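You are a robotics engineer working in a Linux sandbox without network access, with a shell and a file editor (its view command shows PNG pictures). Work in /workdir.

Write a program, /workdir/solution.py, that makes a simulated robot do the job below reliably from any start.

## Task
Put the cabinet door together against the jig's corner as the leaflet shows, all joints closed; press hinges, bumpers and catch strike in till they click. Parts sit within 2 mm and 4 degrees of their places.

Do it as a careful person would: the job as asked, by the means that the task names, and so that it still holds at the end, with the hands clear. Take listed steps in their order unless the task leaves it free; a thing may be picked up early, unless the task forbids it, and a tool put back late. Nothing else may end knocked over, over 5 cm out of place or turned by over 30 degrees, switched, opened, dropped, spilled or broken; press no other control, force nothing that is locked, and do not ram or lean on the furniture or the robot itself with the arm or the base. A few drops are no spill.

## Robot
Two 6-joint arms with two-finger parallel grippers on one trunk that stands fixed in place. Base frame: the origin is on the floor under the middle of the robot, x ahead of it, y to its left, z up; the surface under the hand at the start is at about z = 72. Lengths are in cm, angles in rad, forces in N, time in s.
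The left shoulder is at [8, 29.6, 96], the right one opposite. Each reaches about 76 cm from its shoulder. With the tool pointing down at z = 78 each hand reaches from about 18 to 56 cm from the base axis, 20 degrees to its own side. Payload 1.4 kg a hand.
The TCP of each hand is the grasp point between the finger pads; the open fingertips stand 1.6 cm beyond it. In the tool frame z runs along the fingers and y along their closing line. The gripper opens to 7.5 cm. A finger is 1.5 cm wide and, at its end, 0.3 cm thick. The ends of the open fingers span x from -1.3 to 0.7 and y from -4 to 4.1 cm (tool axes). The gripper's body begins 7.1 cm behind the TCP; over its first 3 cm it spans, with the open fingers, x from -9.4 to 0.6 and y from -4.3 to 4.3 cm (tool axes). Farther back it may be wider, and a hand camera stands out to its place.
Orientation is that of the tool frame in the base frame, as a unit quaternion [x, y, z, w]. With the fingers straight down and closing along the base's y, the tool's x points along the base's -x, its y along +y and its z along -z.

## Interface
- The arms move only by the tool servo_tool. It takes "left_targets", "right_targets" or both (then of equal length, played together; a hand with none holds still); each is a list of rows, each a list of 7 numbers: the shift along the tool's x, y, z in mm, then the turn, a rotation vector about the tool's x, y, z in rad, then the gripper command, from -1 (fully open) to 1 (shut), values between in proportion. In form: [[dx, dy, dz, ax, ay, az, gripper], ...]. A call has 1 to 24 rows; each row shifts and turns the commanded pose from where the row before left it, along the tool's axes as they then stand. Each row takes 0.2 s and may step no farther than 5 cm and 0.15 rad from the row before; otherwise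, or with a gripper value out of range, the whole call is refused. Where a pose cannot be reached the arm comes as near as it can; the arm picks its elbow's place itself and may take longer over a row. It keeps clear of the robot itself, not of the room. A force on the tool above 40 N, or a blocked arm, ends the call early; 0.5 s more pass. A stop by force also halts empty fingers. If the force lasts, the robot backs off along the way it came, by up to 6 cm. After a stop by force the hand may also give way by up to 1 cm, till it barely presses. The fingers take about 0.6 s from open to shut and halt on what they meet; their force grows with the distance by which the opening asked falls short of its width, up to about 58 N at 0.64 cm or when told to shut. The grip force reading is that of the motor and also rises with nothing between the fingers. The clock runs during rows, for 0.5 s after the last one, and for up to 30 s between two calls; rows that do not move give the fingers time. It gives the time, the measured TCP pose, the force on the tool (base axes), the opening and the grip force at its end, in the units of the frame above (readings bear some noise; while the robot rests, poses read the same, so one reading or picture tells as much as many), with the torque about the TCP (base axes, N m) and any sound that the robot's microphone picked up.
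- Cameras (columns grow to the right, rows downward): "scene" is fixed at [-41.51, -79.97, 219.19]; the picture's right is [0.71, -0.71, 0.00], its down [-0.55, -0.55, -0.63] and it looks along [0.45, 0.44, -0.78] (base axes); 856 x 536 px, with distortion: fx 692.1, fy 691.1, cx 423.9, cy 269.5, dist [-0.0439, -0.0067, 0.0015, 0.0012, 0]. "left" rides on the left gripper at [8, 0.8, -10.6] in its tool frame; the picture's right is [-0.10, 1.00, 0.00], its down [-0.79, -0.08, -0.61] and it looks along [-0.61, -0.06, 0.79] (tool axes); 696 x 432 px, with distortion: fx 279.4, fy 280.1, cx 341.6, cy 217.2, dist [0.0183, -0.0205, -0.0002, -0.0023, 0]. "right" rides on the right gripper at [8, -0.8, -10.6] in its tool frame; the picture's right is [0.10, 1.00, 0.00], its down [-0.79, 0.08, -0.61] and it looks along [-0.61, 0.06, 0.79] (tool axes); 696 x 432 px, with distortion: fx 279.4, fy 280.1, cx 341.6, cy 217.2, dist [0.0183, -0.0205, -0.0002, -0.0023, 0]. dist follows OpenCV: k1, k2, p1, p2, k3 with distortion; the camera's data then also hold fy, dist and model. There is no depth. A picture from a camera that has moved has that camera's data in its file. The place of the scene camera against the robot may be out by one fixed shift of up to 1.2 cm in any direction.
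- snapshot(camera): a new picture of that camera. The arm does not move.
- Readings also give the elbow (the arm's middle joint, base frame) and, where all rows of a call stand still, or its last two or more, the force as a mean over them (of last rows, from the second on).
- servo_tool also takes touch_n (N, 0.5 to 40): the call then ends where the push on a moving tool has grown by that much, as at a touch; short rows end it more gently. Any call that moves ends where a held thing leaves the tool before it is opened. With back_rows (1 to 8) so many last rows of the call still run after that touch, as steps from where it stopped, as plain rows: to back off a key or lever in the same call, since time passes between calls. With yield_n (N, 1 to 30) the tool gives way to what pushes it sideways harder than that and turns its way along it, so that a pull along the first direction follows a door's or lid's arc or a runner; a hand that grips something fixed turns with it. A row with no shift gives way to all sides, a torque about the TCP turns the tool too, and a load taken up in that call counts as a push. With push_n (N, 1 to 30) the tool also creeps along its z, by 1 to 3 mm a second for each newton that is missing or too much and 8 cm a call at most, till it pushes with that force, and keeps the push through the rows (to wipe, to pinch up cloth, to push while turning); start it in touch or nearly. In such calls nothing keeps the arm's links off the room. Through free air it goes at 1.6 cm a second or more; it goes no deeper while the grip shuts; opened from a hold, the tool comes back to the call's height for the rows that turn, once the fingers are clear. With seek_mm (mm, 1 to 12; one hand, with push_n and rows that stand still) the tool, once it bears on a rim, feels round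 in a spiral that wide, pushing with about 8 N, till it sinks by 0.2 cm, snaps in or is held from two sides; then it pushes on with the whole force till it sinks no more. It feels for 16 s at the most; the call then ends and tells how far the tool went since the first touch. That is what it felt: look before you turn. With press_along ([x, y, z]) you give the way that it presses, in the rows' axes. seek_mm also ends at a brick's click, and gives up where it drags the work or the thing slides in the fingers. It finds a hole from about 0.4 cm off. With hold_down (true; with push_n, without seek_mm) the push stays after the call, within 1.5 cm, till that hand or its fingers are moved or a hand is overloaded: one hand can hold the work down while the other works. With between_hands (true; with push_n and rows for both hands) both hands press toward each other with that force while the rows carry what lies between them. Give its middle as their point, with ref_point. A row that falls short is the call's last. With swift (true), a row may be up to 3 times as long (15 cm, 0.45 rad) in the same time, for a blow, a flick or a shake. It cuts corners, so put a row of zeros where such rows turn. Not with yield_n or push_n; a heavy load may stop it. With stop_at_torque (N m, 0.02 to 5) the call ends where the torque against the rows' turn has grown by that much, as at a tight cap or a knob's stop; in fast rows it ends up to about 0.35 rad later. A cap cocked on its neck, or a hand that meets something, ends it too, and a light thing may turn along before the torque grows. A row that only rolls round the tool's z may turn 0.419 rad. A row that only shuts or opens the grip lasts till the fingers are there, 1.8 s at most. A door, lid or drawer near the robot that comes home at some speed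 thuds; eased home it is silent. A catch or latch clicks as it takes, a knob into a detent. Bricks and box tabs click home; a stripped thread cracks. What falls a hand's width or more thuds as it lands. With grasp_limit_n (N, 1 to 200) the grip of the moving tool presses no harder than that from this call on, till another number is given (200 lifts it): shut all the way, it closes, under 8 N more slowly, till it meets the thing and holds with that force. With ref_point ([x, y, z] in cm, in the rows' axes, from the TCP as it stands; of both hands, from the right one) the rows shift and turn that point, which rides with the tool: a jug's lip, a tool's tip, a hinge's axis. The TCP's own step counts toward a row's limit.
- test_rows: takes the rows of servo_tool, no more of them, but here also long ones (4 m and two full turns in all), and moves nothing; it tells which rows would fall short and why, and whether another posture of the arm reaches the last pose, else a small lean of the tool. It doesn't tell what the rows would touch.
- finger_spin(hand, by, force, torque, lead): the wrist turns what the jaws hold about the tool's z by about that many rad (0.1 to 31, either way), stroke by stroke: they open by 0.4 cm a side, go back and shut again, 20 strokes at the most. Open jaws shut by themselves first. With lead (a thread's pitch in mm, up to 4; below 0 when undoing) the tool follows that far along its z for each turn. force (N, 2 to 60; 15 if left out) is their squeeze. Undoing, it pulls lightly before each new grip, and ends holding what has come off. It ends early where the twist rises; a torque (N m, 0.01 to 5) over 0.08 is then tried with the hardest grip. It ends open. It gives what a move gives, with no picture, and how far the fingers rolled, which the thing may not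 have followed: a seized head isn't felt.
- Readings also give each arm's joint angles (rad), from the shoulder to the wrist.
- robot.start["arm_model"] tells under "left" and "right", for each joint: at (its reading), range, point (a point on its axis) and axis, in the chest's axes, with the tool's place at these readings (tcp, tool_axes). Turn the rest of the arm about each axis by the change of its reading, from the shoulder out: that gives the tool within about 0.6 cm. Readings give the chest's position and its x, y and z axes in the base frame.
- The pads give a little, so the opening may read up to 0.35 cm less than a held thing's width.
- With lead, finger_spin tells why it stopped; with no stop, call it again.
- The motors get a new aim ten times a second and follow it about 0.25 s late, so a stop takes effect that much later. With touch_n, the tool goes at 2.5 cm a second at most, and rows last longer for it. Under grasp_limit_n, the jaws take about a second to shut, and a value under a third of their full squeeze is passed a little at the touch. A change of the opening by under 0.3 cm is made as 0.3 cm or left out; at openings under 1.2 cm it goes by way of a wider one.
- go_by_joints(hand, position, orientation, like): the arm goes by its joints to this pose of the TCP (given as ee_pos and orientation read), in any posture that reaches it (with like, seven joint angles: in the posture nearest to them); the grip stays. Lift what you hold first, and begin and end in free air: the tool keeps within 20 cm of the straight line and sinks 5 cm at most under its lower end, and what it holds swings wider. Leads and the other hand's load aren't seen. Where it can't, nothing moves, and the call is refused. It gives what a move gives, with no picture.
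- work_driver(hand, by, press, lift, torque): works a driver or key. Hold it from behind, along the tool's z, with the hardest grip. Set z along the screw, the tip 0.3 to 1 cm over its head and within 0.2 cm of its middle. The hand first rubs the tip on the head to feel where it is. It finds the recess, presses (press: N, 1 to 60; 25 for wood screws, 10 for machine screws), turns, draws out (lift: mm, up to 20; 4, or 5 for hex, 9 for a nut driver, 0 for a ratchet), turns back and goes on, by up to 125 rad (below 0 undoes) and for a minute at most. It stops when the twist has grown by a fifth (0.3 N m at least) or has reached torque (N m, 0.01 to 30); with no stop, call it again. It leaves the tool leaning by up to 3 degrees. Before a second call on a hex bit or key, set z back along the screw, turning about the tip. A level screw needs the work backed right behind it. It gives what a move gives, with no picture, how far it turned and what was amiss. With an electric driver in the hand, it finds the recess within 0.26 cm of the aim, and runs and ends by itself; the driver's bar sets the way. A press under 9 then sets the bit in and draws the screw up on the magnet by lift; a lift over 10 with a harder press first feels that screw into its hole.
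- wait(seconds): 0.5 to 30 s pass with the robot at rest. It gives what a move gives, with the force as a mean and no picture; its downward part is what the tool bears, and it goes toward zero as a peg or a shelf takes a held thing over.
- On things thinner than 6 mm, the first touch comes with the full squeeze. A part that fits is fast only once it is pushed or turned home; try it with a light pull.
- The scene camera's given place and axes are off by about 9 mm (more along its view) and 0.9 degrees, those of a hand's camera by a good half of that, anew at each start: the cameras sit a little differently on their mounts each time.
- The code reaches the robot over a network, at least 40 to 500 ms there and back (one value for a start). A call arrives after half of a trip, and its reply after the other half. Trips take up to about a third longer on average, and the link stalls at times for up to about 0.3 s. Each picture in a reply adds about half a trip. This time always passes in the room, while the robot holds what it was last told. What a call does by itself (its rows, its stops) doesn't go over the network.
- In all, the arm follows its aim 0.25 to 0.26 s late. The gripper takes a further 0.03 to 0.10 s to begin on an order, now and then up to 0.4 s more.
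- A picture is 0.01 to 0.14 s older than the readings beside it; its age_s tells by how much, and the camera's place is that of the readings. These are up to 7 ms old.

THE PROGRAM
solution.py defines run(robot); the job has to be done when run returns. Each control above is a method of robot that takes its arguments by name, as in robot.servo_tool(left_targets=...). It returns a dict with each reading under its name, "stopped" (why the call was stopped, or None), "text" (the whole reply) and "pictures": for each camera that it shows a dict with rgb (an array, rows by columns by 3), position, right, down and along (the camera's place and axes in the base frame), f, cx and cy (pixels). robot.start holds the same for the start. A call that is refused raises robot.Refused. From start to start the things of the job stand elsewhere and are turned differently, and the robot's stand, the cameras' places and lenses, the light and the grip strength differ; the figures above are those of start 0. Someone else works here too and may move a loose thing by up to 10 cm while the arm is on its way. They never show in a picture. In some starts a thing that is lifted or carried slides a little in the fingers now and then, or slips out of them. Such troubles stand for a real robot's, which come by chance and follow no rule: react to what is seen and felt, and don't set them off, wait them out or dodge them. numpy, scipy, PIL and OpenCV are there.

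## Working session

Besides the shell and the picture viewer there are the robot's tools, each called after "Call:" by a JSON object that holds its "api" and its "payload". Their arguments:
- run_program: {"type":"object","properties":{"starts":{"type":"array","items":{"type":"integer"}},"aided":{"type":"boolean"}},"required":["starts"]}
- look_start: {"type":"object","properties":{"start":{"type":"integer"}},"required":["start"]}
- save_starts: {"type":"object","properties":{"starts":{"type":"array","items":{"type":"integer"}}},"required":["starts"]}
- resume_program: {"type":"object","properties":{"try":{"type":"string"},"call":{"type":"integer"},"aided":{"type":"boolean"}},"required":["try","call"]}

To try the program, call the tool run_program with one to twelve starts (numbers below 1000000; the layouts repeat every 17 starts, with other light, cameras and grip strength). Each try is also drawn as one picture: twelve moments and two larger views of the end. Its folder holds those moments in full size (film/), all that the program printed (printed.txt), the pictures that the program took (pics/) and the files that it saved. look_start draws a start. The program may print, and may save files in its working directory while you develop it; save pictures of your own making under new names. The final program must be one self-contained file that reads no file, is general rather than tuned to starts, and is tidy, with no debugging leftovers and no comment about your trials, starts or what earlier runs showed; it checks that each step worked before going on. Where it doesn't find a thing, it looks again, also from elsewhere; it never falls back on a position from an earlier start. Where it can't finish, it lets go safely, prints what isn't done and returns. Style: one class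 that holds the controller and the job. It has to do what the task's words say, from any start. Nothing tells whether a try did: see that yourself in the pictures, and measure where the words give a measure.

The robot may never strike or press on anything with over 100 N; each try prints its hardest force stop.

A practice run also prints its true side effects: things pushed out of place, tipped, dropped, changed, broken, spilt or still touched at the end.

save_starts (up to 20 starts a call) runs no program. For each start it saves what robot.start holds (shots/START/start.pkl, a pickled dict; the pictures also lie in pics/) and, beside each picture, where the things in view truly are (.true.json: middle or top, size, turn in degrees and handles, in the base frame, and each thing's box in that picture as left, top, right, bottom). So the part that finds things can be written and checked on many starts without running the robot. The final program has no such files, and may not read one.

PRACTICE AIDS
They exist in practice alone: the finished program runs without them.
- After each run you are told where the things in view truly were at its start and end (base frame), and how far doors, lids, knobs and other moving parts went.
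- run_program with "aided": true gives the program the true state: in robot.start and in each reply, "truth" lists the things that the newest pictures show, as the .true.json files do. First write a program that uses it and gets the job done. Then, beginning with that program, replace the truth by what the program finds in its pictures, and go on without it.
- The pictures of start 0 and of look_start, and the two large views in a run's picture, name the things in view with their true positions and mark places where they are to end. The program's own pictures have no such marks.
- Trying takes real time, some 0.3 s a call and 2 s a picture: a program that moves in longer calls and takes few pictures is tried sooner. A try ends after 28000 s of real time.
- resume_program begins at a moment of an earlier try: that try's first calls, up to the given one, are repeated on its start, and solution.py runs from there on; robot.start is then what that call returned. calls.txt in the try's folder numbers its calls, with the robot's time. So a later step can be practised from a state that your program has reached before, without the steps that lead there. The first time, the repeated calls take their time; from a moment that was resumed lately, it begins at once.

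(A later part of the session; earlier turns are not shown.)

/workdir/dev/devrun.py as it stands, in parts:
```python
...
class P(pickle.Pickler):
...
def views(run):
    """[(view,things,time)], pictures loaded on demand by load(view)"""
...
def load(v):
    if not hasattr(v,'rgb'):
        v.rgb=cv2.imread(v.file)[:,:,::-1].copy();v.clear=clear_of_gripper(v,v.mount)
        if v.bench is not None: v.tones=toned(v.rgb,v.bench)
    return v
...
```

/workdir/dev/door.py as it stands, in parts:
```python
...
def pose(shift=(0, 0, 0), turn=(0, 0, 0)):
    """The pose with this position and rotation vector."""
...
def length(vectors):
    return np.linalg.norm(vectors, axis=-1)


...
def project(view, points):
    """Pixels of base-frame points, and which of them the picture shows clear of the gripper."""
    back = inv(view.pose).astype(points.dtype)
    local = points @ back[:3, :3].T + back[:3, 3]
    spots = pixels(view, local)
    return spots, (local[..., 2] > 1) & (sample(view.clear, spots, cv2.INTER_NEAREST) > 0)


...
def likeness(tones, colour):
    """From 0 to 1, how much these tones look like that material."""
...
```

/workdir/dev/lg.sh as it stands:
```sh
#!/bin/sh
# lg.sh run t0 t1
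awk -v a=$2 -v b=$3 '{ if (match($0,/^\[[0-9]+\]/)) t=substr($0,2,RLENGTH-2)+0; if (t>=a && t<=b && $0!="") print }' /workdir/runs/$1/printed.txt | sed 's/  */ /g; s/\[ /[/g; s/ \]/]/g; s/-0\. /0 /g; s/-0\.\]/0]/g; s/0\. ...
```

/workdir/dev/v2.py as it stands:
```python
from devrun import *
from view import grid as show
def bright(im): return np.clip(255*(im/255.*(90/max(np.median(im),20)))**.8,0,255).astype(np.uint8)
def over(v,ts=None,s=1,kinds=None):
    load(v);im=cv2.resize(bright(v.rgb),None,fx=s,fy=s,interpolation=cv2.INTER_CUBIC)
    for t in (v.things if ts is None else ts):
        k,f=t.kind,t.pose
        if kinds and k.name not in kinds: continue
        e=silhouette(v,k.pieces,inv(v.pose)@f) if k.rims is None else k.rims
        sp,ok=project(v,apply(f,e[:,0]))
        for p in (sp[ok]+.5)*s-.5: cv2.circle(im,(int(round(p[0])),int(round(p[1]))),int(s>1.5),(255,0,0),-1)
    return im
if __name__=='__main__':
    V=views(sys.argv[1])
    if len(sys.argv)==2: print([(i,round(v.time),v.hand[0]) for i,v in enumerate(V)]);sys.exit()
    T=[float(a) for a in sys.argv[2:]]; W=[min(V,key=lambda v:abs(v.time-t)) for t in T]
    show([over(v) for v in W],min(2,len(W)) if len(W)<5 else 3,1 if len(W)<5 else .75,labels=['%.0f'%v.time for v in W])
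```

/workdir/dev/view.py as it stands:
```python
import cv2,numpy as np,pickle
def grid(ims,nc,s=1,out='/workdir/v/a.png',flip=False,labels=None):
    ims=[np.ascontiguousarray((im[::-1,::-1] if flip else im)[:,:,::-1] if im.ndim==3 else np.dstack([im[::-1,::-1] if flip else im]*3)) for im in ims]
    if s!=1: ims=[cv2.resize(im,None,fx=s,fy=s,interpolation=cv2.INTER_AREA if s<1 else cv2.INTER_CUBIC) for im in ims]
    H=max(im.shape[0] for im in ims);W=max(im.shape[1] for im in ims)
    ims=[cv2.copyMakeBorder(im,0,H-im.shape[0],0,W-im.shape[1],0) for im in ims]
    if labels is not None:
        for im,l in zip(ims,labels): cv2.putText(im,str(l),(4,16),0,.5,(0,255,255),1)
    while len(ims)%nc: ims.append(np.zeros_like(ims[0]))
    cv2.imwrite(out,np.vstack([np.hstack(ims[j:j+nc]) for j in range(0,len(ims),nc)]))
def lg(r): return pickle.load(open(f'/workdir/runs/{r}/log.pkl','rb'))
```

View /workdir/v/a.png

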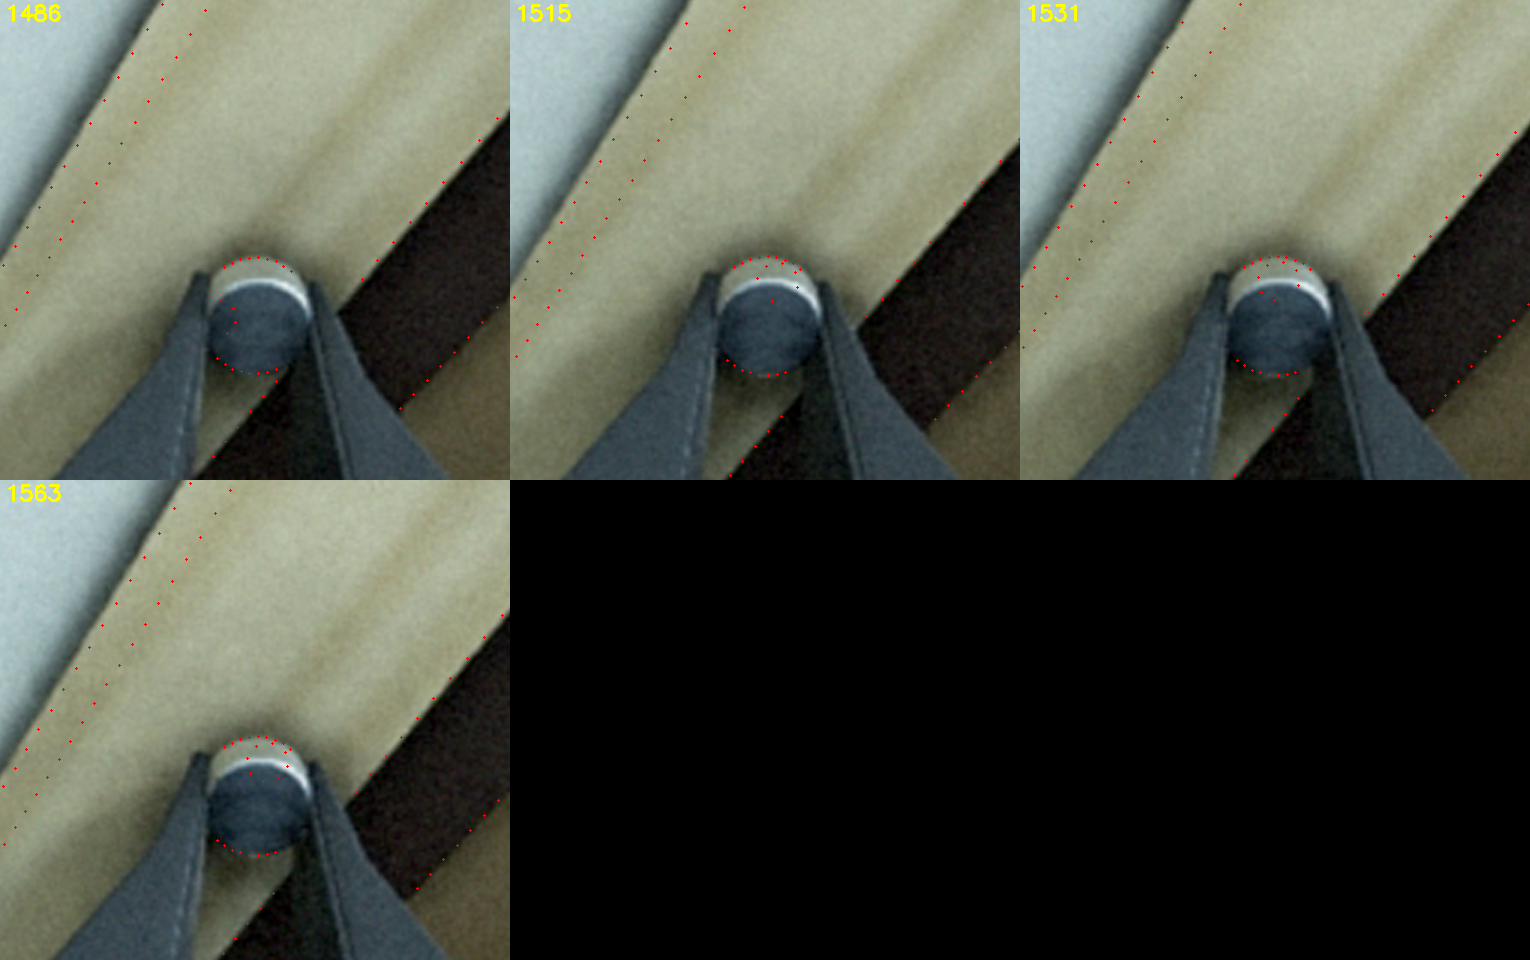

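```bash
cd /workdir; sh dev/lg.sh 041_start77 1860 2003 170 | grep -v "press [12]"; echo; grep -n "CHECKPOINT\|FAILED" runs/041_start83/printed.txt | cut -c1-150; T=$(grep "CHECKPOINT h4" runs/041_start83/printed.txt | awk '{print int($NF)}'); sh dev/lg.sh 041_start83 $T $((T+900)) 170
```

```text
[1864] anchor 0.94 [0.1 0.1 -0.12 -0.19 0.24 -0.18]
[1864] fit catch stile 0.66 0.66 [-0.07 -0.06 0 0 0 0.] [-20.32 -14.06 0.95]
[1869] fit catch strike 0.72 0.76 [0.01 0 0.03 -0.01 0 0.] [-21.26 -14.04 5.12]
[1869] in hand True 1.66 [-0.6 0 1.4]
[1884] fit catch stile 0.73 0.73 [0.03 -0.13 -0.13 0 0 0.] [-20.29 -14.18 0.82]
[1884] fit catch strike 0.6 0.75 [0.07 0.26 0 0 0 0.] [-21.49 -14.43 2.57]
[1884] at [-0.28 0.14 0.] way [0.26 0.97 0.] turn [0.91 -0.06 0.18]
[1890] touched 0 [-0.28 0.03 0.02]
[1895] swept [0.32 0.05 -0.66]
[1901] fingertips 1 [0.13 0.22 -0.97] 5.3
[1908] slid 0.54>0.81 [-0.24 -0.46 0.37 0 0 0.02]
[1908] fit catch stile 0.81 0.54 [-0.43 -0.66 0.62 0 0 0] [-20.76 -14.71 1.57]
[1908] fit catch strike 0.67 0.87 [0.21 0.25 0.02 0 0 0.] [-21.11 -13.81 1.92]
[1924] press 6 [-0.27 -0.52 -0.77] [-0.9, -3.1, 6.2]
 [1933.1] TEXT stopped in row 4 (right hand): the force on the tool passed its limit at 46 N (the readings are from after the stop); the commanded pose is now the measure
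[1933] STOPPED stopped in row 4 (right hand): the force on the tool passed its limit at 46 N (the readings are from after the stop); the commanded pose is now the measure
[1934] jab [-0.54 -0.93 -1.] [0.1, 1.5, 0.3]
[1943] press 6 [-0.25 -0.62 -0.8] [1.3, -0.3, 4.5]
 [1952.1] TEXT stopped in row 4 (right hand): the force on the tool passed its limit at 44 N (the readings are from after the stop); the commanded pose is now the measure
[1952] STOPPED stopped in row 4 (right hand): the force on the tool passed its limit at 44 N (the readings are from after the stop); the commanded pose is now the measure
[1953] jab [-0.32 -0.52 -0.73] [1.1, 1.8, 0.0]
[1962] press 6 [-0.35 -0.76 -0.95] [-1.1, -1.6, 3.8]
 [1971.3] TEXT stopped in row 4 (right hand): the force on the tool passed its limit at 41 N (the readings are from after the stop); the commanded pose is now the measure
[1971] STOPPED stopped in row 4 (right hand): the force on the tool passed its limit at 41 N (the readings are from after the stop); the commanded pose is now the measure
[1972] jab [-0.48 -0.74 -0.88] [4.4, 7.3, 0.5]
[1977] fingertips 1 [0.13 0.22 -0.97] 4.7
[1982] fit catch stile 0.72 0.72 [0.12 -0.05 -0.03 0 0 -0.01] [-20.2 -14.11 0.92]
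[1982] fit catch strike 0.66 0.86 [0.04 0.18 0.04 0 0 0.] [-21.29 -13.88 1.94]
[1993] press 6 [-0.06 -0.01 0.01] [-0.6, -0.9, 6.6]
 [1996.6] TEXT heard: snap
CHECKPOINT h3 call 905 t 2002.7
 cpu 267 rss 342
[2003] plan bumper l inf = inf+2.7+inf+0.0 GOAL [-21.4 -2.6 1.9] 1.0 z [-0.5 0.86 0.] [0 0 1.] cam 0.0 0.0 w 1.4 0.6 
[2003] plan bumper r 35.1 = 1.6+0.0+1.3+32.2 stage [-14. -20.9 1.9] 0.0 z [0 0 -1.] [0 0 -1.] cam -0.0 -0.0 w 1.4 1.9 

27:CHECKPOINT cal call 93 t 196.6
52:CHECKPOINT clear call 134 t 269.6
79:CHECKPOINT b1 call 203 t 386.0
104:CHECKPOINT b2 call 255 t 479.1
135:CHECKPOINT b3 call 315 t 578.9
147:[613] FAILED RuntimeError('the plank has slipped out')
177:CHECKPOINT b4 call 398 t 732.1
206:CHECKPOINT b5 call 472 t 847.0
236:CHECKPOINT b6 call 547 t 975.7
260:CHECKPOINT b7 call 605 t 1077.7
297:CHECKPOINT h1 call 680 t 1232.1
332:CHECKPOINT h2 call 770 t 1397.2
356:CHECKPOINT h3 call 828 t 1505.6
426:[1716] FAILED RuntimeError("the bumper doesn't go into its hole")
506:[1976] FAILED RuntimeError("the bumper doesn't go into its hole")
576:[2221] FAILED RuntimeError("the bumper doesn't go into its hole")
635:CHECKPOINT h4 call 1323 t 2446.6
696:CHECKPOINT crash call 1405 t 2591.8
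[2447] plan bumper r 34.4 = 4.3+1.7+1.1+27.2 stage [-16.5 -46.2 0.1] 0.0 z [0.36 -0.04 -0.93] [-0.13 0.22 -0.97] cam 0.2 0.3 w 1.4 1.1 
[2465] fit bumper 0.7 0.56 [-0.08 0.23 0 0 0 0.07] [2.25 -35.82 0.15]
[2476] ground 0.15267965099814385
[2477] fit bumper 0.64 0.61 [0.19 -0.23 -0.02 0 0 0.] [2.44 -36.05 0.28]
[2487] closed 1.21 [0.01 0.09 -0.07 0 0 0.]
[2490] fit bumper 0.2 0.39 [-0.06 0.09 0.04 0 0 0.] [2.21 -35.97 3.82]
[2490] in hand False 1.21 [1.44 0 0.44]
[2502] fit bumper 0.07 0.25 [0.04 -0.06 0.02 0 0 0] [-16.65 -46.12 3.08]
[2502] in hand False 1.21 [1.44 0 0.44]
[2507] put 0.44 [0.17 0.1 0.44 0 0 0.]
[2512] plan bumper r 19.2 = 2.0+2.1+15.1+0.0 GOAL [-21.4 -25.6 2.3] 1.0 z [-0.31 0.53 -0.79] [-0.2 0.77 -0.61] cam 0.6 -0.8 w 1.4 1.9 
[2521] fit bumper 0.7 0.62 [-0.27 -0.38 0 0 0 -0.02] [-16.62 -46.51 0.1]
[2533] ground 0.15919316730807398
[2534] fit bumper 0.69 0.62 [0.04 0.07 -0.02 0 0 0.02] [-16.58 -46.44 0.24]
[2543] closed 1.25 [0.07 0.01 -0.06 0 0 0]
[2546] fit bumper 0.34 0.47 [0.1 -0.12 0 0.01 0.01 0] [-16.61 -46.54 4.15]
[2546] in hand True 1.25 [1.21 0.02 1.01]
[2557] anchor 0.82 [0.05 -0.07 0.01 -0.46 0.68 -0.16]
[2557] fit catch stile 0.79 0.79 [0.13 0.44 0 0 0 0] [-20.23 -13.63 0.95]
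[2560] fit bumper 0.59 0.68 [0.01 0.01 -0.01 0.02 0 0] [-21.45 -25.67 5.04]
[2560] in hand True 1.25 [1.2 0.01 1.04]
[2570] fit catch stile 0.83 0.83 [0.05 -0.06 -0.01 -0.01 0.01 0] [-20.19 -13.68 0.94]
[2570] fit bumper 0.63 0.66 [-0.1 0.39 0 0 0 0.] [-21.17 -25.03 2.92]
[2570] at [0.18 -0.05 0.] way [0.26 0.97 0.] turn [1.93 -1.38 0.39]
[2576] touched 0 [-0.31 -0.06 -0.01]
[2580] swept [0.71 -0.3 -0.01]
[2581] fit catch stile 0.88 0.88 [0.01 -0.18 0.04 -0.01 0.01 0] [-20.22 -13.81 0.99]
[2581] at [0.84 -0.29 -0.05] way [0.26 0.97 0.] turn [0.51 -0.68 -0.06]
[2586] touched 0 [-0.33 0.28 -0.02]
[2591] swept [0.74 -0.06 -0.06]
Traceback (most recent call last):
 File "/workdir/dev/devrun.py", line 93, in whole
 try: j.run()
 ~~~~~^^
 File "/workdir/dev/door.py", line 2236, in run
 self.fit_hardware()
 ~~~~~~~~~~~~~~~~~^^
 File "/workdir/dev/door.py", line 2181, in fit_hardware
 self.attempt(self.mount, *fittings[-1])
 ~~~~~~~~~~~~^^^^^^^^^^^^^^^^^^^^^^^^^^^
 File "/workdir/dev/door.py", line 2089, in attempt
 return step(thing, *details)
 File "/workdir/dev/door.py", line 2147, in mount
 self.insert(step, stile, seat)
 ~~~~~~~~~~~^^^^^^^^^^^^^^^^^^^
 File "/workdir/dev/door.py", line 1854, in insert
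 view = self.snapshot(arm)
 File "/workdir/dev/devrun.py", line 66, in s
 v=snap(self,arm)
 File "/workdir/dev/door.py", line 1316, in snapshot
 self.rest(arm)
 ~~~~~~~~~^^^^^
 File "/workdir/dev/door.py", line 1309, in rest
 self.read(self.robot.wait(seconds=0.5))
 ~~~~~~~~~~~~~~~^^^^^^^^^^^^^
 File "/workdir/dev/devrun.py", line 17, in g
 if time.time()-T0>LIMIT[0]: LIMIT[0]=1e9; raise Late
 ^^^^^^^^^^
devrun.Late
CHECKPOINT crash call 1405 t 2591.8
END cpu 343 wall 7507 home hcrrpphhbcp
```

```bash
cd /workdir; sh dev/lg.sh 041_start83 1505 1730 150; echo ...; sh dev/lg.sh 041_start83 1730 2447 150 | grep -v "touched\|fit catch stile" | awk '/swept/{s=$0;next} {if(s){print s; s=""} print}' | cut -c1-110
```

```text
[1506] plan bumper l inf = inf+2.7+inf+0.0 GOAL [-21.2 -2.5 1.9] 1.0 z [-0.87 0.5 0.] [0 0 1.] cam 0.0 0.0 w 1.4 0.6 
[1506] plan bumper l inf = inf+2.7+inf+0.0 GOAL [-21.2 -2.5 1.9] 1.0 z [-0.63 0.78 0.] [0 0 1.] cam 0.0 0.0 w 1.4 0.6 
[1506] plan bumper l 23.5 = 12.8+2.3+8.5+0.0 GOAL [-21.2 -2.5 2.3] 1.0 z [0.61 -0.35 -0.71] [-0.19 -0.68 -0.71] cam -0.7 0.7 w 1.4 1.1 
[1531] fit bumper 0.7 0.53 [-0.05 -0.29 0 0 0 0.09] [-16.33 11.28 0.1]
[1542] ground -0.0447358781398387
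[1543] fit bumper 0.64 0.55 [0.18 -0.15 -0.06 0 0 0.] [-16.14 11.13 -0.01]
[1549] closed 1.25 [0.06 -0.12 0.06 0 0 0]
[1552] fit bumper 0.62 0.42 [0.03 -0.01 0.17 0 0 0.] [-16.25 10.95 4.23]
[1552] in hand True 1.25 [0.81 0 1.5]
[1562] anchor 0.83 [0.05 0.17 -0.08 0.14 0.02 0.06]
[1562] fit catch stile 0.93 0.93 [0.04 -0.08 0 0 0 0.01] [-20.32 -14.08 0.95]
[1566] fit bumper 0.64 0.59 [-0.01 -0.06 0.01 0 0 0] [-21.27 -2.69 5.33]
[1566] in hand True 1.25 [0.88 0.01 1.49]
[1579] fit catch stile 0.91 0.91 [0 0.09 -0.22 0 0 0] [-20.33 -13.99 0.73]
[1579] fit bumper 0.57 0.47 [0.02 0.08 0 0 0 0.] [-21.37 -3.28 2.59]
[1579] at [-0.78 -0.13 0.] way [0.27 0.96 0.] turn [0.03 0.01 0.5]
[1584] touched 0 [-0.31 -0.05 0.01]
[1589] swept [0.17 0.04 -0.09]
[1591] swept [0.24 0.08 -0.1]
[1595] swept [0.25 0.11 -0.08]
[1596] fit catch stile 0.79 0.79 [0 0.25 -0.12 0 0 0.] [-20.32 -13.83 0.83]
[1596] at [0.11 0.03 -0.17] way [0.27 0.96 0.] turn [-1.3 1.38 -0.29]
[1601] touched 0 [-0.12 -0.27 -0.06]
[1606] swept [0.2 -0.2 -0.02]
[1608] swept [0.24 -0.16 -0.01]
[1612] swept [1.23 -0.18 -0.02]
[1613] fit catch stile 0.83 0.83 [-0.03 0.13 -0.11 0 0 0.] [-20.35 -13.95 0.84]
[1613] at [1.35 -0.17 -0.03] way [0.27 0.96 0.] turn [-0.27 0.22 0.32]
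[1619] touched 0.12 [-0.19 0 -0.09]
[1623] swept [0.2 0.02 -0.23]
[1625] wiggled [0.12 -0.04 -0.23]
[1627] wiggled [0.09 -0.12 -0.21]
[1630] wiggled [0.03 -0.1 -0.23]
[1632] wiggled [0.08 -0.12 -0.22]
[1634] wiggled [0.05 -0.1 -0.23]
[1636] wiggled [0.04 -0.1 -0.2]
[1638] wiggled [0.13 -0.16 -0.17]
[1639] fit catch stile 0.71 0.71 [0.08 0.15 -0.1 0 0 0.] [-20.24 -13.93 0.85]
[1639] at [0.08 -0.06 -0.18] way [0.27 0.96 0.] turn [-1.06 -2.36 0.65]
[1644] touched -0.12 [-0.07 -0.17 -0.1]
[1648] swept [0.29 -0.13 -0.06]
[1650] fit catch stile 0.91 0.91 [0.04 0.2 -0.12 0 0 0.] [-20.28 -13.87 0.83]
[1650] at [0.25 -0.2 -0.03] way [0.27 0.96 0.] turn [-0.26 0.13 0.53]
[1655] touched 0 [-0.17 0.01 -0.07]
[1659] swept [0.1 0.09 -0.21]
[1661] wiggled [0.01 0.1 -0.21]
[1663] wiggled [0.03 0.06 -0.19]
[1666] wiggled [-0.07 0.03 -0.2]
[1668] wiggled [0.03 0.05 -0.21]
[1670] wiggled [-0.03 0.03 -0.21]
[1672] wiggled [-0.05 0.03 -0.18]
[1674] wiggled [0.05 0.01 -0.15]
[1675] fit catch stile 0.72 0.72 [0.05 0.17 -0.09 0 0 0.] [-20.27 -13.91 0.86]
[1675] at [0.09 0.02 -0.19] way [0.27 0.96 0.] turn [-1. -2.18 0.47]
[1680] touched 0.24 [-0.03 0.37 -0.09]
[1684] swept [0.42 0.43 -0.04]
[1686] fit catch stile 0.91 0.91 [0.06 0.17 -0.11 0 0 0.] [-20.26 -13.91 0.84]
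[1686] at [0.41 0.44 -0.02] way [0.27 0.96 0.] turn [0.02 0.21 0.04]
[1691] touched -0.24 [-0.11 -0.25 -0.06]
[1695] swept [0.5 -0.21 -0.03]
[1696] fit catch stile 0.8 0.8 [0.02 0.23 -0.12 0 0 0.] [-20.3 -13.85 0.83]
[1696] at [0.46 -0.25 -0.02] way [0.27 0.96 0.] turn [-0.2 0.3 0.31]
[1701] touched 0.36 [-0.1 0.27 -0.08]
[1705] swept [0.34 0.42 -0.03]
[1706] fit catch stile 0.84 0.84 [0 0.21 -0.13 0 0 0.] [-20.32 -13.87 0.82]
[1706] at [0.36 0.4 -0.01] way [0.27 0.96 0.] turn [-0.02 0.47 0.29]
[1712] touched -0.36 [-0.04 -0.41 -0.06]
[1716] swept [0.38 -0.38 0]
[1716] FAILED RuntimeError("the bumper doesn't go into its hole")
[1728] fit bumper 0.64 0.5 [0.01 -0.01 0.07 0 0 0.] [-16.23 10.97 2.91]
[1728] in hand True 1.25 [0.73 0.01 1.08]
...
[1736] put 0.18 [0.39 0.21 0.2 0 -0.01 0]
[1752] again bumper 0.84 [-15.98 11.26 -0.11]
[1752] plan bumper l 26.5 = 15.8+2.3+8.5+0.0 GOAL [-21.3 -2.6 2.3] 1.0 z [0.63 -0.31 -0.71] [-0.18 -0.68 -0.71
[1769] fit bumper 0.71 0.5 [0.2 0 0 0 0 -0.01] [-15.77 11.26 0.1]
[1780] ground -0.02248920225024753
[1781] fit bumper 0.62 0.49 [0.15 -0.15 -0.07 0 0 -0.04] [-15.62 11.11 0.]
[1788] closed 1.25 [0.12 -0.13 0.04 0 -0.01 0.]
[1792] fit bumper 0.57 0.31 [0.01 0 0.06 0 0 0.] [-15.31 11.31 4.09]
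[1792] in hand True 1.25 [0.89 -0.01 1.44]
[1801] anchor 0.85 [0.02 0.13 -0.06 0.18 0.02 -0.08]
[1804] fit bumper 0.64 0.62 [0 0.01 0 0 0 0.] [-21.34 -2.66 5.17]
[1804] in hand True 1.25 [0.88 -0.01 1.44]
[1811] slid 0.57>0.90 [0 1.3 -0.01 0 0 0.]
[1811] fit bumper 0.55 0.38 [0.02 0.06 0 0 0 0.] [-21.5 -3.41 2.63]
[1811] at [-2.43 -0.45 0.] way [0.26 0.97 0.] turn [-0.69 0.56 -0.2]
[1825] swept [0.54 -0.27 0.06]
[1826] at [1.93 0.1 0.03] way [0.26 0.97 0.] turn [-0.73 0.76 0.26]
[1837] swept [0.11 -0.1 -0.14]
[1838] wiggled [-0.03 -0.12 -0.17]
[1841] wiggled [-0.1 -0.21 -0.14]
[1844] wiggled [-0.1 -0.17 -0.16]
[1846] wiggled [-0.1 -0.18 -0.13]
[1848] wiggled [-0.12 -0.21 -0.16]
[1850] wiggled [-0.13 -0.17 -0.1]
[1852] wiggled [-0.06 -0.19 -0.1]
[1853] at [-0.06 -0.08 -0.14] way [0.26 0.97 0.] turn [-1.39 -2.03 0.27]
[1869] swept [0.19 0.1 -0.17]
[1870] at [0.15 0.03 -0.16] way [0.26 0.97 0.] turn [-1.86 1.37 -0.02]
[1886] swept [0.17 -0.02 -0.14]
[1888] at [0.13 -0.01 -0.14] way [0.26 0.97 0.] turn [-1.57 1.54 -0.13]
[1904] swept [0.14 0.02 -0.13]
[1905] slid 0.58>0.87 [0 1.62 -0.01 0 0 0.]
[1905] at [-1.31 -0.4 -0.13] way [0.26 0.97 0.] turn [-1.73 1.44 -0.5]
[1919] swept [0.35 0.27 0.]
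[1920] at [1.88 0.7 0.03] way [0.26 0.97 0.] turn [-0.88 0.9 0.29]
[1933] swept [0.15 -0.04 -0.12]
[1935] wiggled [-0.01 -0.12 -0.12]
[1937] wiggled [-0.06 -0.14 -0.14]
[1940] wiggled [-0.08 -0.13 -0.17]
[1942] wiggled [-0.13 -0.15 -0.15]
[1945] wiggled [-0.14 -0.15 -0.16]
[1947] wiggled [-0.14 -0.11 -0.13]
[1949] wiggled [-0.1 -0.16 -0.1]
[1950] at [-0.08 -0.08 -0.16] way [0.26 0.97 0.] turn [-0.77 -2.28 0.02]
[1962] swept [0.54 0.23 -0.03]
[1963] at [0.42 0.16 0.02] way [0.26 0.97 0.] turn [-0.77 0.84 0.27]
[1976] swept [0.47 -0.39 0.]
[1976] FAILED RuntimeError("the bumper doesn't go into its hole")
[1989] fit bumper 0.65 0.68 [0.01 -0.01 0.1 0 0 0.] [-15.47 10.79 2.92]
[1989] in hand True 1.25 [0.72 -0.01 1.06]
[1996] put 0.16 [0.08 -0.07 0.18 -0.01 -0.02 0.]
[2011] again bumper 0.82 [-15.71 11.1 -0.11]
[2011] plan bumper l 29.5 = 18.8+2.3+8.5+0.0 GOAL [-21.3 -2.5 2.3] 1.0 z [0.62 -0.34 -0.71] [-0.18 -0.68 -0.71
[2028] fit bumper 0.7 0.56 [0.23 0.03 0 0 0 0.08] [-15.49 11.13 0.1]
[2049] ground -0.05057742184874858
[2051] fit bumper 0.6 0.61 [0.15 -0.14 -0.04 0 0 -0.06] [-15.33 10.99 0.01]
[2058] closed 1.25 [-0.02 -0.09 0.06 -0.01 0 0]
[2061] fit bumper 0.6 0.37 [0.02 -0.01 0.1 0 0 0.] [-15.35 10.87 4.14]
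[2061] in hand True 1.25 [0.87 0 1.54]
[2071] anchor 0.80 [0.02 0.12 -0.08 0.02 0.02 0.04]
[2075] fit bumper 0.62 0.54 [0 0.01 0 0 0 0.] [-21.3 -2.58 5.18]
[2075] in hand True 1.25 [0.86 0.01 1.55]
[2084] fit bumper 0.53 0.34 [0.01 0.04 0 0 0 0.] [-21.32 -3.3 2.58]
[2084] at [-0.89 -0.12 0.] way [0.26 0.97 0.] turn [-0.17 -0.11 0.33]
[2094] swept [0.1 0 -0.3]
[2095] wiggled [0.03 -0.02 -0.31]
[2097] wiggled [0 -0.05 -0.27]
[2100] wiggled [-0.04 -0.05 -0.3]
[2102] wiggled [-0.02 -0.03 -0.3]
[2104] wiggled [-0.04 -0.08 -0.32]
[2106] wiggled [-0.07 -0.04 -0.24]
[2108] wiggled [0.01 -0.07 -0.23]
[2109] at [0 -0.07 -0.36] way [0.26 0.97 0.] turn [-1.03 -2.77 0.65]
[2123] swept [0.19 0.06 -0.36]
[2125] at [0.11 -0.02 -0.35] way [0.26 0.97 0.] turn [-1. 1.2 -0.21]
[2140] swept [0.07 0.07 -0.36]
[2141] at [0.09 0.05 -0.37] way [0.26 0.97 0.] turn [-1.31 1.07 0.01]
[2157] swept [0.13 -0.05 -0.38]
[2158] at [0.35 0.06 -0.37] way [0.26 0.97 0.] turn [-1. 1.27 -0.12]
[2170] swept [0.26 0.06 -0.38]
[2171] at [0.04 0.02 -0.4] way [0.26 0.97 0.] turn [-0.31 0.59 -0.12]
[2186] swept [0.12 0.17 -0.38]
[2188] at [0.04 0.03 -0.38] way [0.26 0.97 0.] turn [-1.35 1.07 0.31]
[2197] swept [0.36 -0.25 -0.06]
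[2198] at [0.53 -0.2 -0.02] way [0.26 0.97 0.] turn [-0.18 0.46 0.14]
[2210] swept [0.68 0.33 -0.03]
[2211] at [0.64 0.28 -0.01] way [0.26 0.97 0.] turn [-0.06 0.4 0.21]
[2221] swept [0.25 -0.38 0]
[2221] FAILED RuntimeError("the bumper doesn't go into its hole")
[2233] fit bumper 0.69 0.57 [0.02 -0.01 0.09 0 0 0.] [-15.31 10.71 3.06]
[2233] in hand True 1.25 [0.72 0 1.27]
[2239] put 0.18 [0.16 -0.08 0.19 -0.01 -0.01 0]
[2254] again bumper 0.86 [-15.32 10.94 -0.1]
[2254] plan bumper l 32.5 = 21.8+2.3+8.5+0.0 GOAL [-21.2 -2.5 2.3] 1.0 z [0.63 -0.33 -0.71] [-0.18 -0.68 -0.71
[2271] fit bumper 0.67 0.52 [0.15 -0.05 0 0 0 -0.05] [-15.18 10.9 0.1]
[2290] ground -0.049089110875575104
[2291] fit bumper 0.61 0.49 [0.21 -0.17 -0.06 0 0 -0.02] [-14.97 10.73 -0.01]
[2303] closed 1.25 [-0.02 -0.05 0.06 0 0 0.]
[2306] fit bumper 0.66 0.55 [0.01 -0.01 0.09 0 0 0.] [-15. 10.75 4.13]
[2306] in hand True 1.25 [0.87 0.01 1.57]
[2316] anchor 0.84 [0.04 0.24 -0.07 0.13 0.01 0.09]
[2319] fit bumper 0.65 0.55 [0 -0.01 0 0 0 0.] [-21.32 -2.7 5.16]
[2319] in hand True 1.25 [0.88 0.01 1.57]
[2325] fit bumper 0.55 0.42 [0.02 0.07 0 0 0 0.] [-21.69 -3.51 2.62]
[2325] at [-1.29 0.05 0.] way [0.26 0.97 0.] turn [-0.99 1.08 -0.23]
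[2336] swept [0.02 -0.09 -0.26]
[2337] wiggled [-0.08 -0.1 -0.3]
[2339] wiggled [-0.19 -0.18 -0.28]
[2342] wiggled [-0.17 -0.18 -0.27]
[2344] wiggled [-0.17 -0.13 -0.3]
[2346] wiggled [-0.21 -0.15 -0.31]
[2348] wiggled [-0.25 -0.14 -0.24]
[2351] wiggled [-0.16 -0.18 -0.23]
[2352] at [-0.03 -0.07 -0.31] way [0.26 0.97 0.] turn [-1.34 -2.27 0.51]
[2367] swept [0.2 0.03 -0.32]
[2368] slid 0.57>0.87 [0 1.65 -0.01 0 0 0.]
[2368] at [-1.31 -0.41 -0.32] way [0.26 0.97 0.] turn [-1.42 1.1 -0.53]
[2381] swept [0.55 0.1 -0.04]
[2382] at [2.04 0.54 -0.02] way [0.26 0.97 0.] turn [-0.74 0.43 0.28]
[2393] swept [0.15 -0.08 -0.31]
[2394] wiggled [0.07 -0.09 -0.35]
[2396] wiggled [0.02 -0.1 -0.35]
[2399] wiggled [-0.01 -0.08 -0.34]
[2401] wiggled [-0.03 -0.11 -0.35]
[2404] wiggled [-0.07 -0.14 -0.34]
[2405] wiggled [-0.08 -0.11 -0.3]
[2407] wiggled [-0.02 -0.15 -0.3]
[2412] fingertips 0 [0.07 0.25 -0.97] 4.0
[2419] fit bumper 0.8 0.55 [0 0.08 -0.06 0 0 0.] [-21.35 -2.49 1.84]
[2437] press 6 [0.08 0.01 0.26] [-1.0, 0.8, 11.4]
[2438] press 12 [0.17 -0.01 0.23] [0.4, 1.2, 15.7]
[2440] press 18 [0.13 -0.03 0.15] [0.5, -0.2, 21.8]
 [2440.9] TEXT heard: snap
[2441] press 24 [-0.1 -0.02 -0.04] [0.5, 1.1, 25.8]
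CHECKPOINT h4 call 1323 t 2446.6
 cpu 326 rss 293
[2447] plan bumper r 34.4 = 4.3+1.7+1.1+27.2 stage [-16.5 -46.2 0.1] 0.0 z [0.36 -0.04 -0.93] [-0.13 0.22 -0.9
```

```bash
cd /workdir; sh dev/lg.sh 041_start70 0 900 150 | head -70; cd dev; python3 -c "
import pickle
for r in pickle.load(open('lay.pkl','rb'))[2]: print(r)"; python3 v2.py 041_start70
```

```text
 [4.2] TEXT left joints allow a turn about the tool's z of: [1.92, -2.269] | right joints allow a turn about the tool's z of: [1.92, -2.094]
 [5.4] TEXT left joints allow a turn about the tool's z of: [1.92, -2.269] | right joints allow a turn about the tool's z of: [1.92, -2.094]
[12] fingers left 0.16
[12] fingers right 0.49
[80] jig left 0.92 [56.52 19.54 72.16]
[80] jig right 0.59 [56.15 18.26 72.98]
[160] find hinge 0.92 [-7.22 -58.2 1.67] [-0.95 -0.18 -0.24]
[160] find hinge 0.85 [0.53 -39.35 1.47] [-0.45 -0.85 -0.27]
[160] find hinge 0.63 [-0.37 -64.45 0.71] [0.03 -0.01 1.]
[160] find hinge 0.52 [0.9 -38.58 1.59] [-0.45 -0.85 -0.27]
[160] find hinge 0.85 [0.53 -39.35 1.47] [-0.45 -0.85 -0.27]
[160] find hinge 0.6 [-0.81 -63.96 0.69] [0.05 -0.05 1.]
[160] find hinge 0.52 [0.9 -38.58 1.59] [-0.45 -0.85 -0.27]
[160] find hinge 0.39 [0.42 -40.33 1.38] [-0.51 -0.83 -0.21]
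[160] find bumper 0.94 [-6.88 -27.45 0.72] [0.62 0.79 0.]
[160] find bumper 0.52 [21.17 -65.98 0.11] [0.35 -0.94 0.]
[160] find bumper 0.45 [-0.87 -62.71 0.12] [-0.99 0.1 0.]
[160] find bumper 0.41 [17.27 -39.71 0.53] [0 0 -1.]
[160] find bumper 0.52 [21.17 -65.98 0.11] [0.35 -0.94 0.]
[198] close 0.01 [19.52 -69.71 0.3] [0 0 1.]
[198] find bumper 0.45 [-0.87 -62.71 0.12] [-0.99 0.1 0.]
[210] close 0.3 [-1.25 -62.45 0.48] [0 0 1.]
[210] find bumper 0.41 [17.27 -39.71 0.53] [0 0 -1.]
[226] close 0.53 [17.55 -39.4 -0.02] [-0.63 -0.78 0.]
[226] find bumper 0.08 [2.01 2.83 0.05] [0.24 -0.97 0.]
[278] find bumper 0.44 [17.24 -39.67 0.51] [0 0 -1.]
[296] close 0.41 [16.9 -39.3 0.06] [0.17 -0.99 0.]
[296] find bumper 0.41 [2.42 -22.2 0.1] [0.24 0.97 0.]
[315] close 0.19 [2.4 -18.53 0.75] [0.29 -0.96 0.]
[315] find bumper 0.38 [2.43 -22.88 0.1] [0.24 0.97 0.]
[336] close 0.25 [2.24 -24.54 0.38] [0.28 -0.96 0.]
[336] find bumper 0.32 [2.5 -25.95 0.11] [0.41 0.91 0.]
[356] close 0.22 [2.14 -21.99 0.74] [0.32 -0.95 0.]
[410] find bumper 0.6 [2.44 -64.99 0.11] [0.99 0.16 0.]
[424] close 0.29 [0.38 -64.37 0.13] [0.26 0.96 0.]
[424] find bumper 0.47 [17.17 -39.21 0.08] [-0.25 -0.97 0.]
[436] close 0.34 [16.76 -39.64 -0.15] [0.94 -0.34 0.]
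[436] find bumper 0.37 [1.65 -20.05 1.9] [0.25 0.97 0.]
[455] close 0.2 [2.28 -20.91 0.7] [0.05 -1. 0.]
[455] find bumper 0.27 [2.74 -26.02 0.12] [0.31 0.95 0.]
Not done: no bumper is seen. Still to be fitted: hinge stile, catch stile, rail, rail, plank, plank, plank, hinge, hinge, bumper, bumper, catch strike
CHECKPOINT x call 216 t 456.8
 cpu 122 rss 251
 hinge stile [-13.67 16.75 0.35] z [0 0 1.] yaw -178
 catch stile [-13.2 8.76 0.35] z [0 0 1.] yaw 179
 rail [-21.38 26.39 0.35] z [0 0 1.] yaw 93
 rail [8.53 23.09 0.35] z [0 0 1.] yaw 55
 plank [-15.46 -50.55 0.9] z [0.02 0 1.] yaw -180
 plank [-18.44 -43.62 0.89] z [0.02 -0.01 1.] yaw 178
 plank [-17.88 -35.73 0.81] z [0.02 -0.01 1.] yaw -174
 block [5.78 -44.48 0.15] z [0 0 1.] yaw 89
 hinge [-9.79 -58.69 1.02] z [-0.95 -0.18 -0.24] yaw 101
 hinge [-0.68 -41.64 0.74] z [-0.45 -0.85 -0.27] yaw 152
 bumper [-6.81 -27.37 0.72] z [0.62 0.79 0.] yaw -38
CHECKPOINT end call 217 t 457.9
 cpu 122 rss 251
END cpu 123 wall 1422 home 
('catch stile', array([-12.95,   8.95,   0.3 ]), -1.0, 0)
('catch strike', array([ -2.15, -16.05,   0.9 ]), -102.0, 0)
('hinge', array([ -9.55, -58.75,   0.5 ]), -79.0, 105)
('hinge', array([ -0.35, -41.65,   0.5 ]), -28.0, 105)
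('plank', array([-18.05, -43.55,   0.6 ]), -2.0, 0)
('plank', array([-17.55, -35.55,   0.6 ]), 6.0, 0)
('plank', array([-15.05, -50.45,   0.6 ]), 0.0, 0)
('rail', array([-21.25,  26.45,   0.3 ]), -87.0, 0)
('rail', array([ 9.15, 23.45,  0.3 ]), -124.0, 0)
('hinge stile', array([-13.45,  16.85,   0.3 ]), 2.0, 0)
('bumper', array([ -6.45, -27.15,   0.7 ]), -131.0, 90)
('bumper', array([ 17.55, -39.45,   0.1 ]), 70.0, 90)
[(0, 6, 'l'), (1, 8, 'r'), (2, 10, 'l'), (3, 12, 'r'), (4, 20, 'l'), (5, 21, 'r'), (6, 25, 'l'), (7, 26, 'r'), (8, 31, 'l'), (9, 32, 'r'), (10, 36, 'l'), (11, 38, 'r'), (12, 42, 'l'), (13, 43, 'r'), (14, 47, 'l'), (15, 48, 'r'), (16, 53, 'l'), (17, 55, 'r'), (18, 59, 'l'), (19, 60, 'r'), (20, 66, 'l'), (21, 67, 'r'), (22, 72, 'l'), (23, 73, 'r'), (24, 79, 'l'), (25, 80, 'r'), (26, 121, 'l'), (27, 125, 'l'), (28, 131, 'l'), (29, 149, 'r'), (30, 152, 'r'), (31, 156, 'r'), (32, 160, 'r'), (33, 195, 'r'), (34, 198, 'r'), (35, 202, 'r'), (36, 210, 'r'), (37, 217, 'r'), (38, 226, 'r'), (39, 239, 'l'), (40, 244, 'l'), (41, 249, 'l'), (42, 268, 'r'), (43, 271, 'r'), (44, 275, 'r'), (45, 278, 'r'), (46, 286, 'r'), (47, 296, 'r'), (48, 304, 'r'), (49, 315, 'r'), (50, 319, 'r'), (51, 336, 'l'), (52, 340, 'l'), (53, 356, 'r'), (54, 371, 'l'), (55, 375, 'l'), (56, 381, 'l'), (57, 399, 'r'), (58, 402, 'r'), (59, 406, 'r'), (60, 410, 'r'), (61, 419, 'r'), (62, 424, 'r'), (63, 430, 'r'), (64, 436, 'r'), (65, 443, 'r'), (66, 455, 'r')]
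```

```bash
cd /workdir/dev; cat > z1.py <<'E'
from v2 import *
# crops round a point: run x y z times...
V=views(sys.argv[1]);P=np.array([float(a) for a in sys.argv[2:5]]);T=[float(a) for a in sys.argv[5:]]; W=[min(V,key=lambda v:abs(v.time-t)) for t in T]
ims=[]
for v in W:
    load(v);sp=project(v,P[None])[0][0];h=40
    im=cv2.getRectSubPix(bright(v.rgb),(2*h,2*h),tuple(map(float,sp)));im=cv2.resize(im,None,fx=4,fy=4,interpolation=cv2.INTER_CUBIC)
    lk=cv2.getRectSubPix((likeness(v.tones,RUBBER)*v.clear*255).astype(np.uint8),(2*h,2*h),tuple(map(float,sp)));lk=cv2.resize(lk,None,fx=4,fy=4,interpolation=cv2.INTER_NEAREST)
    cv2.putText(im,'%.0f d%.0f'%(v.time,length(v.pose[:3,3]-P)),(5,20),0,.6,(255,255,0),2);ims.append(np.vstack([im,np.dstack([lk]*3)]))
n=5
while len(ims)%n: ims.append(ims[0]*0)
cv2.imwrite('/workdir/v/a.png',np.vstack([np.hstack(ims[i:i+n]) for i in range(0,len(ims),n)])[:,:,::-1])
E
python3 z1.py 041_start70 17.4 -39.5 0.1 149 152 217 226 268 271 286 296 430 436
```

```text
(no output)
```

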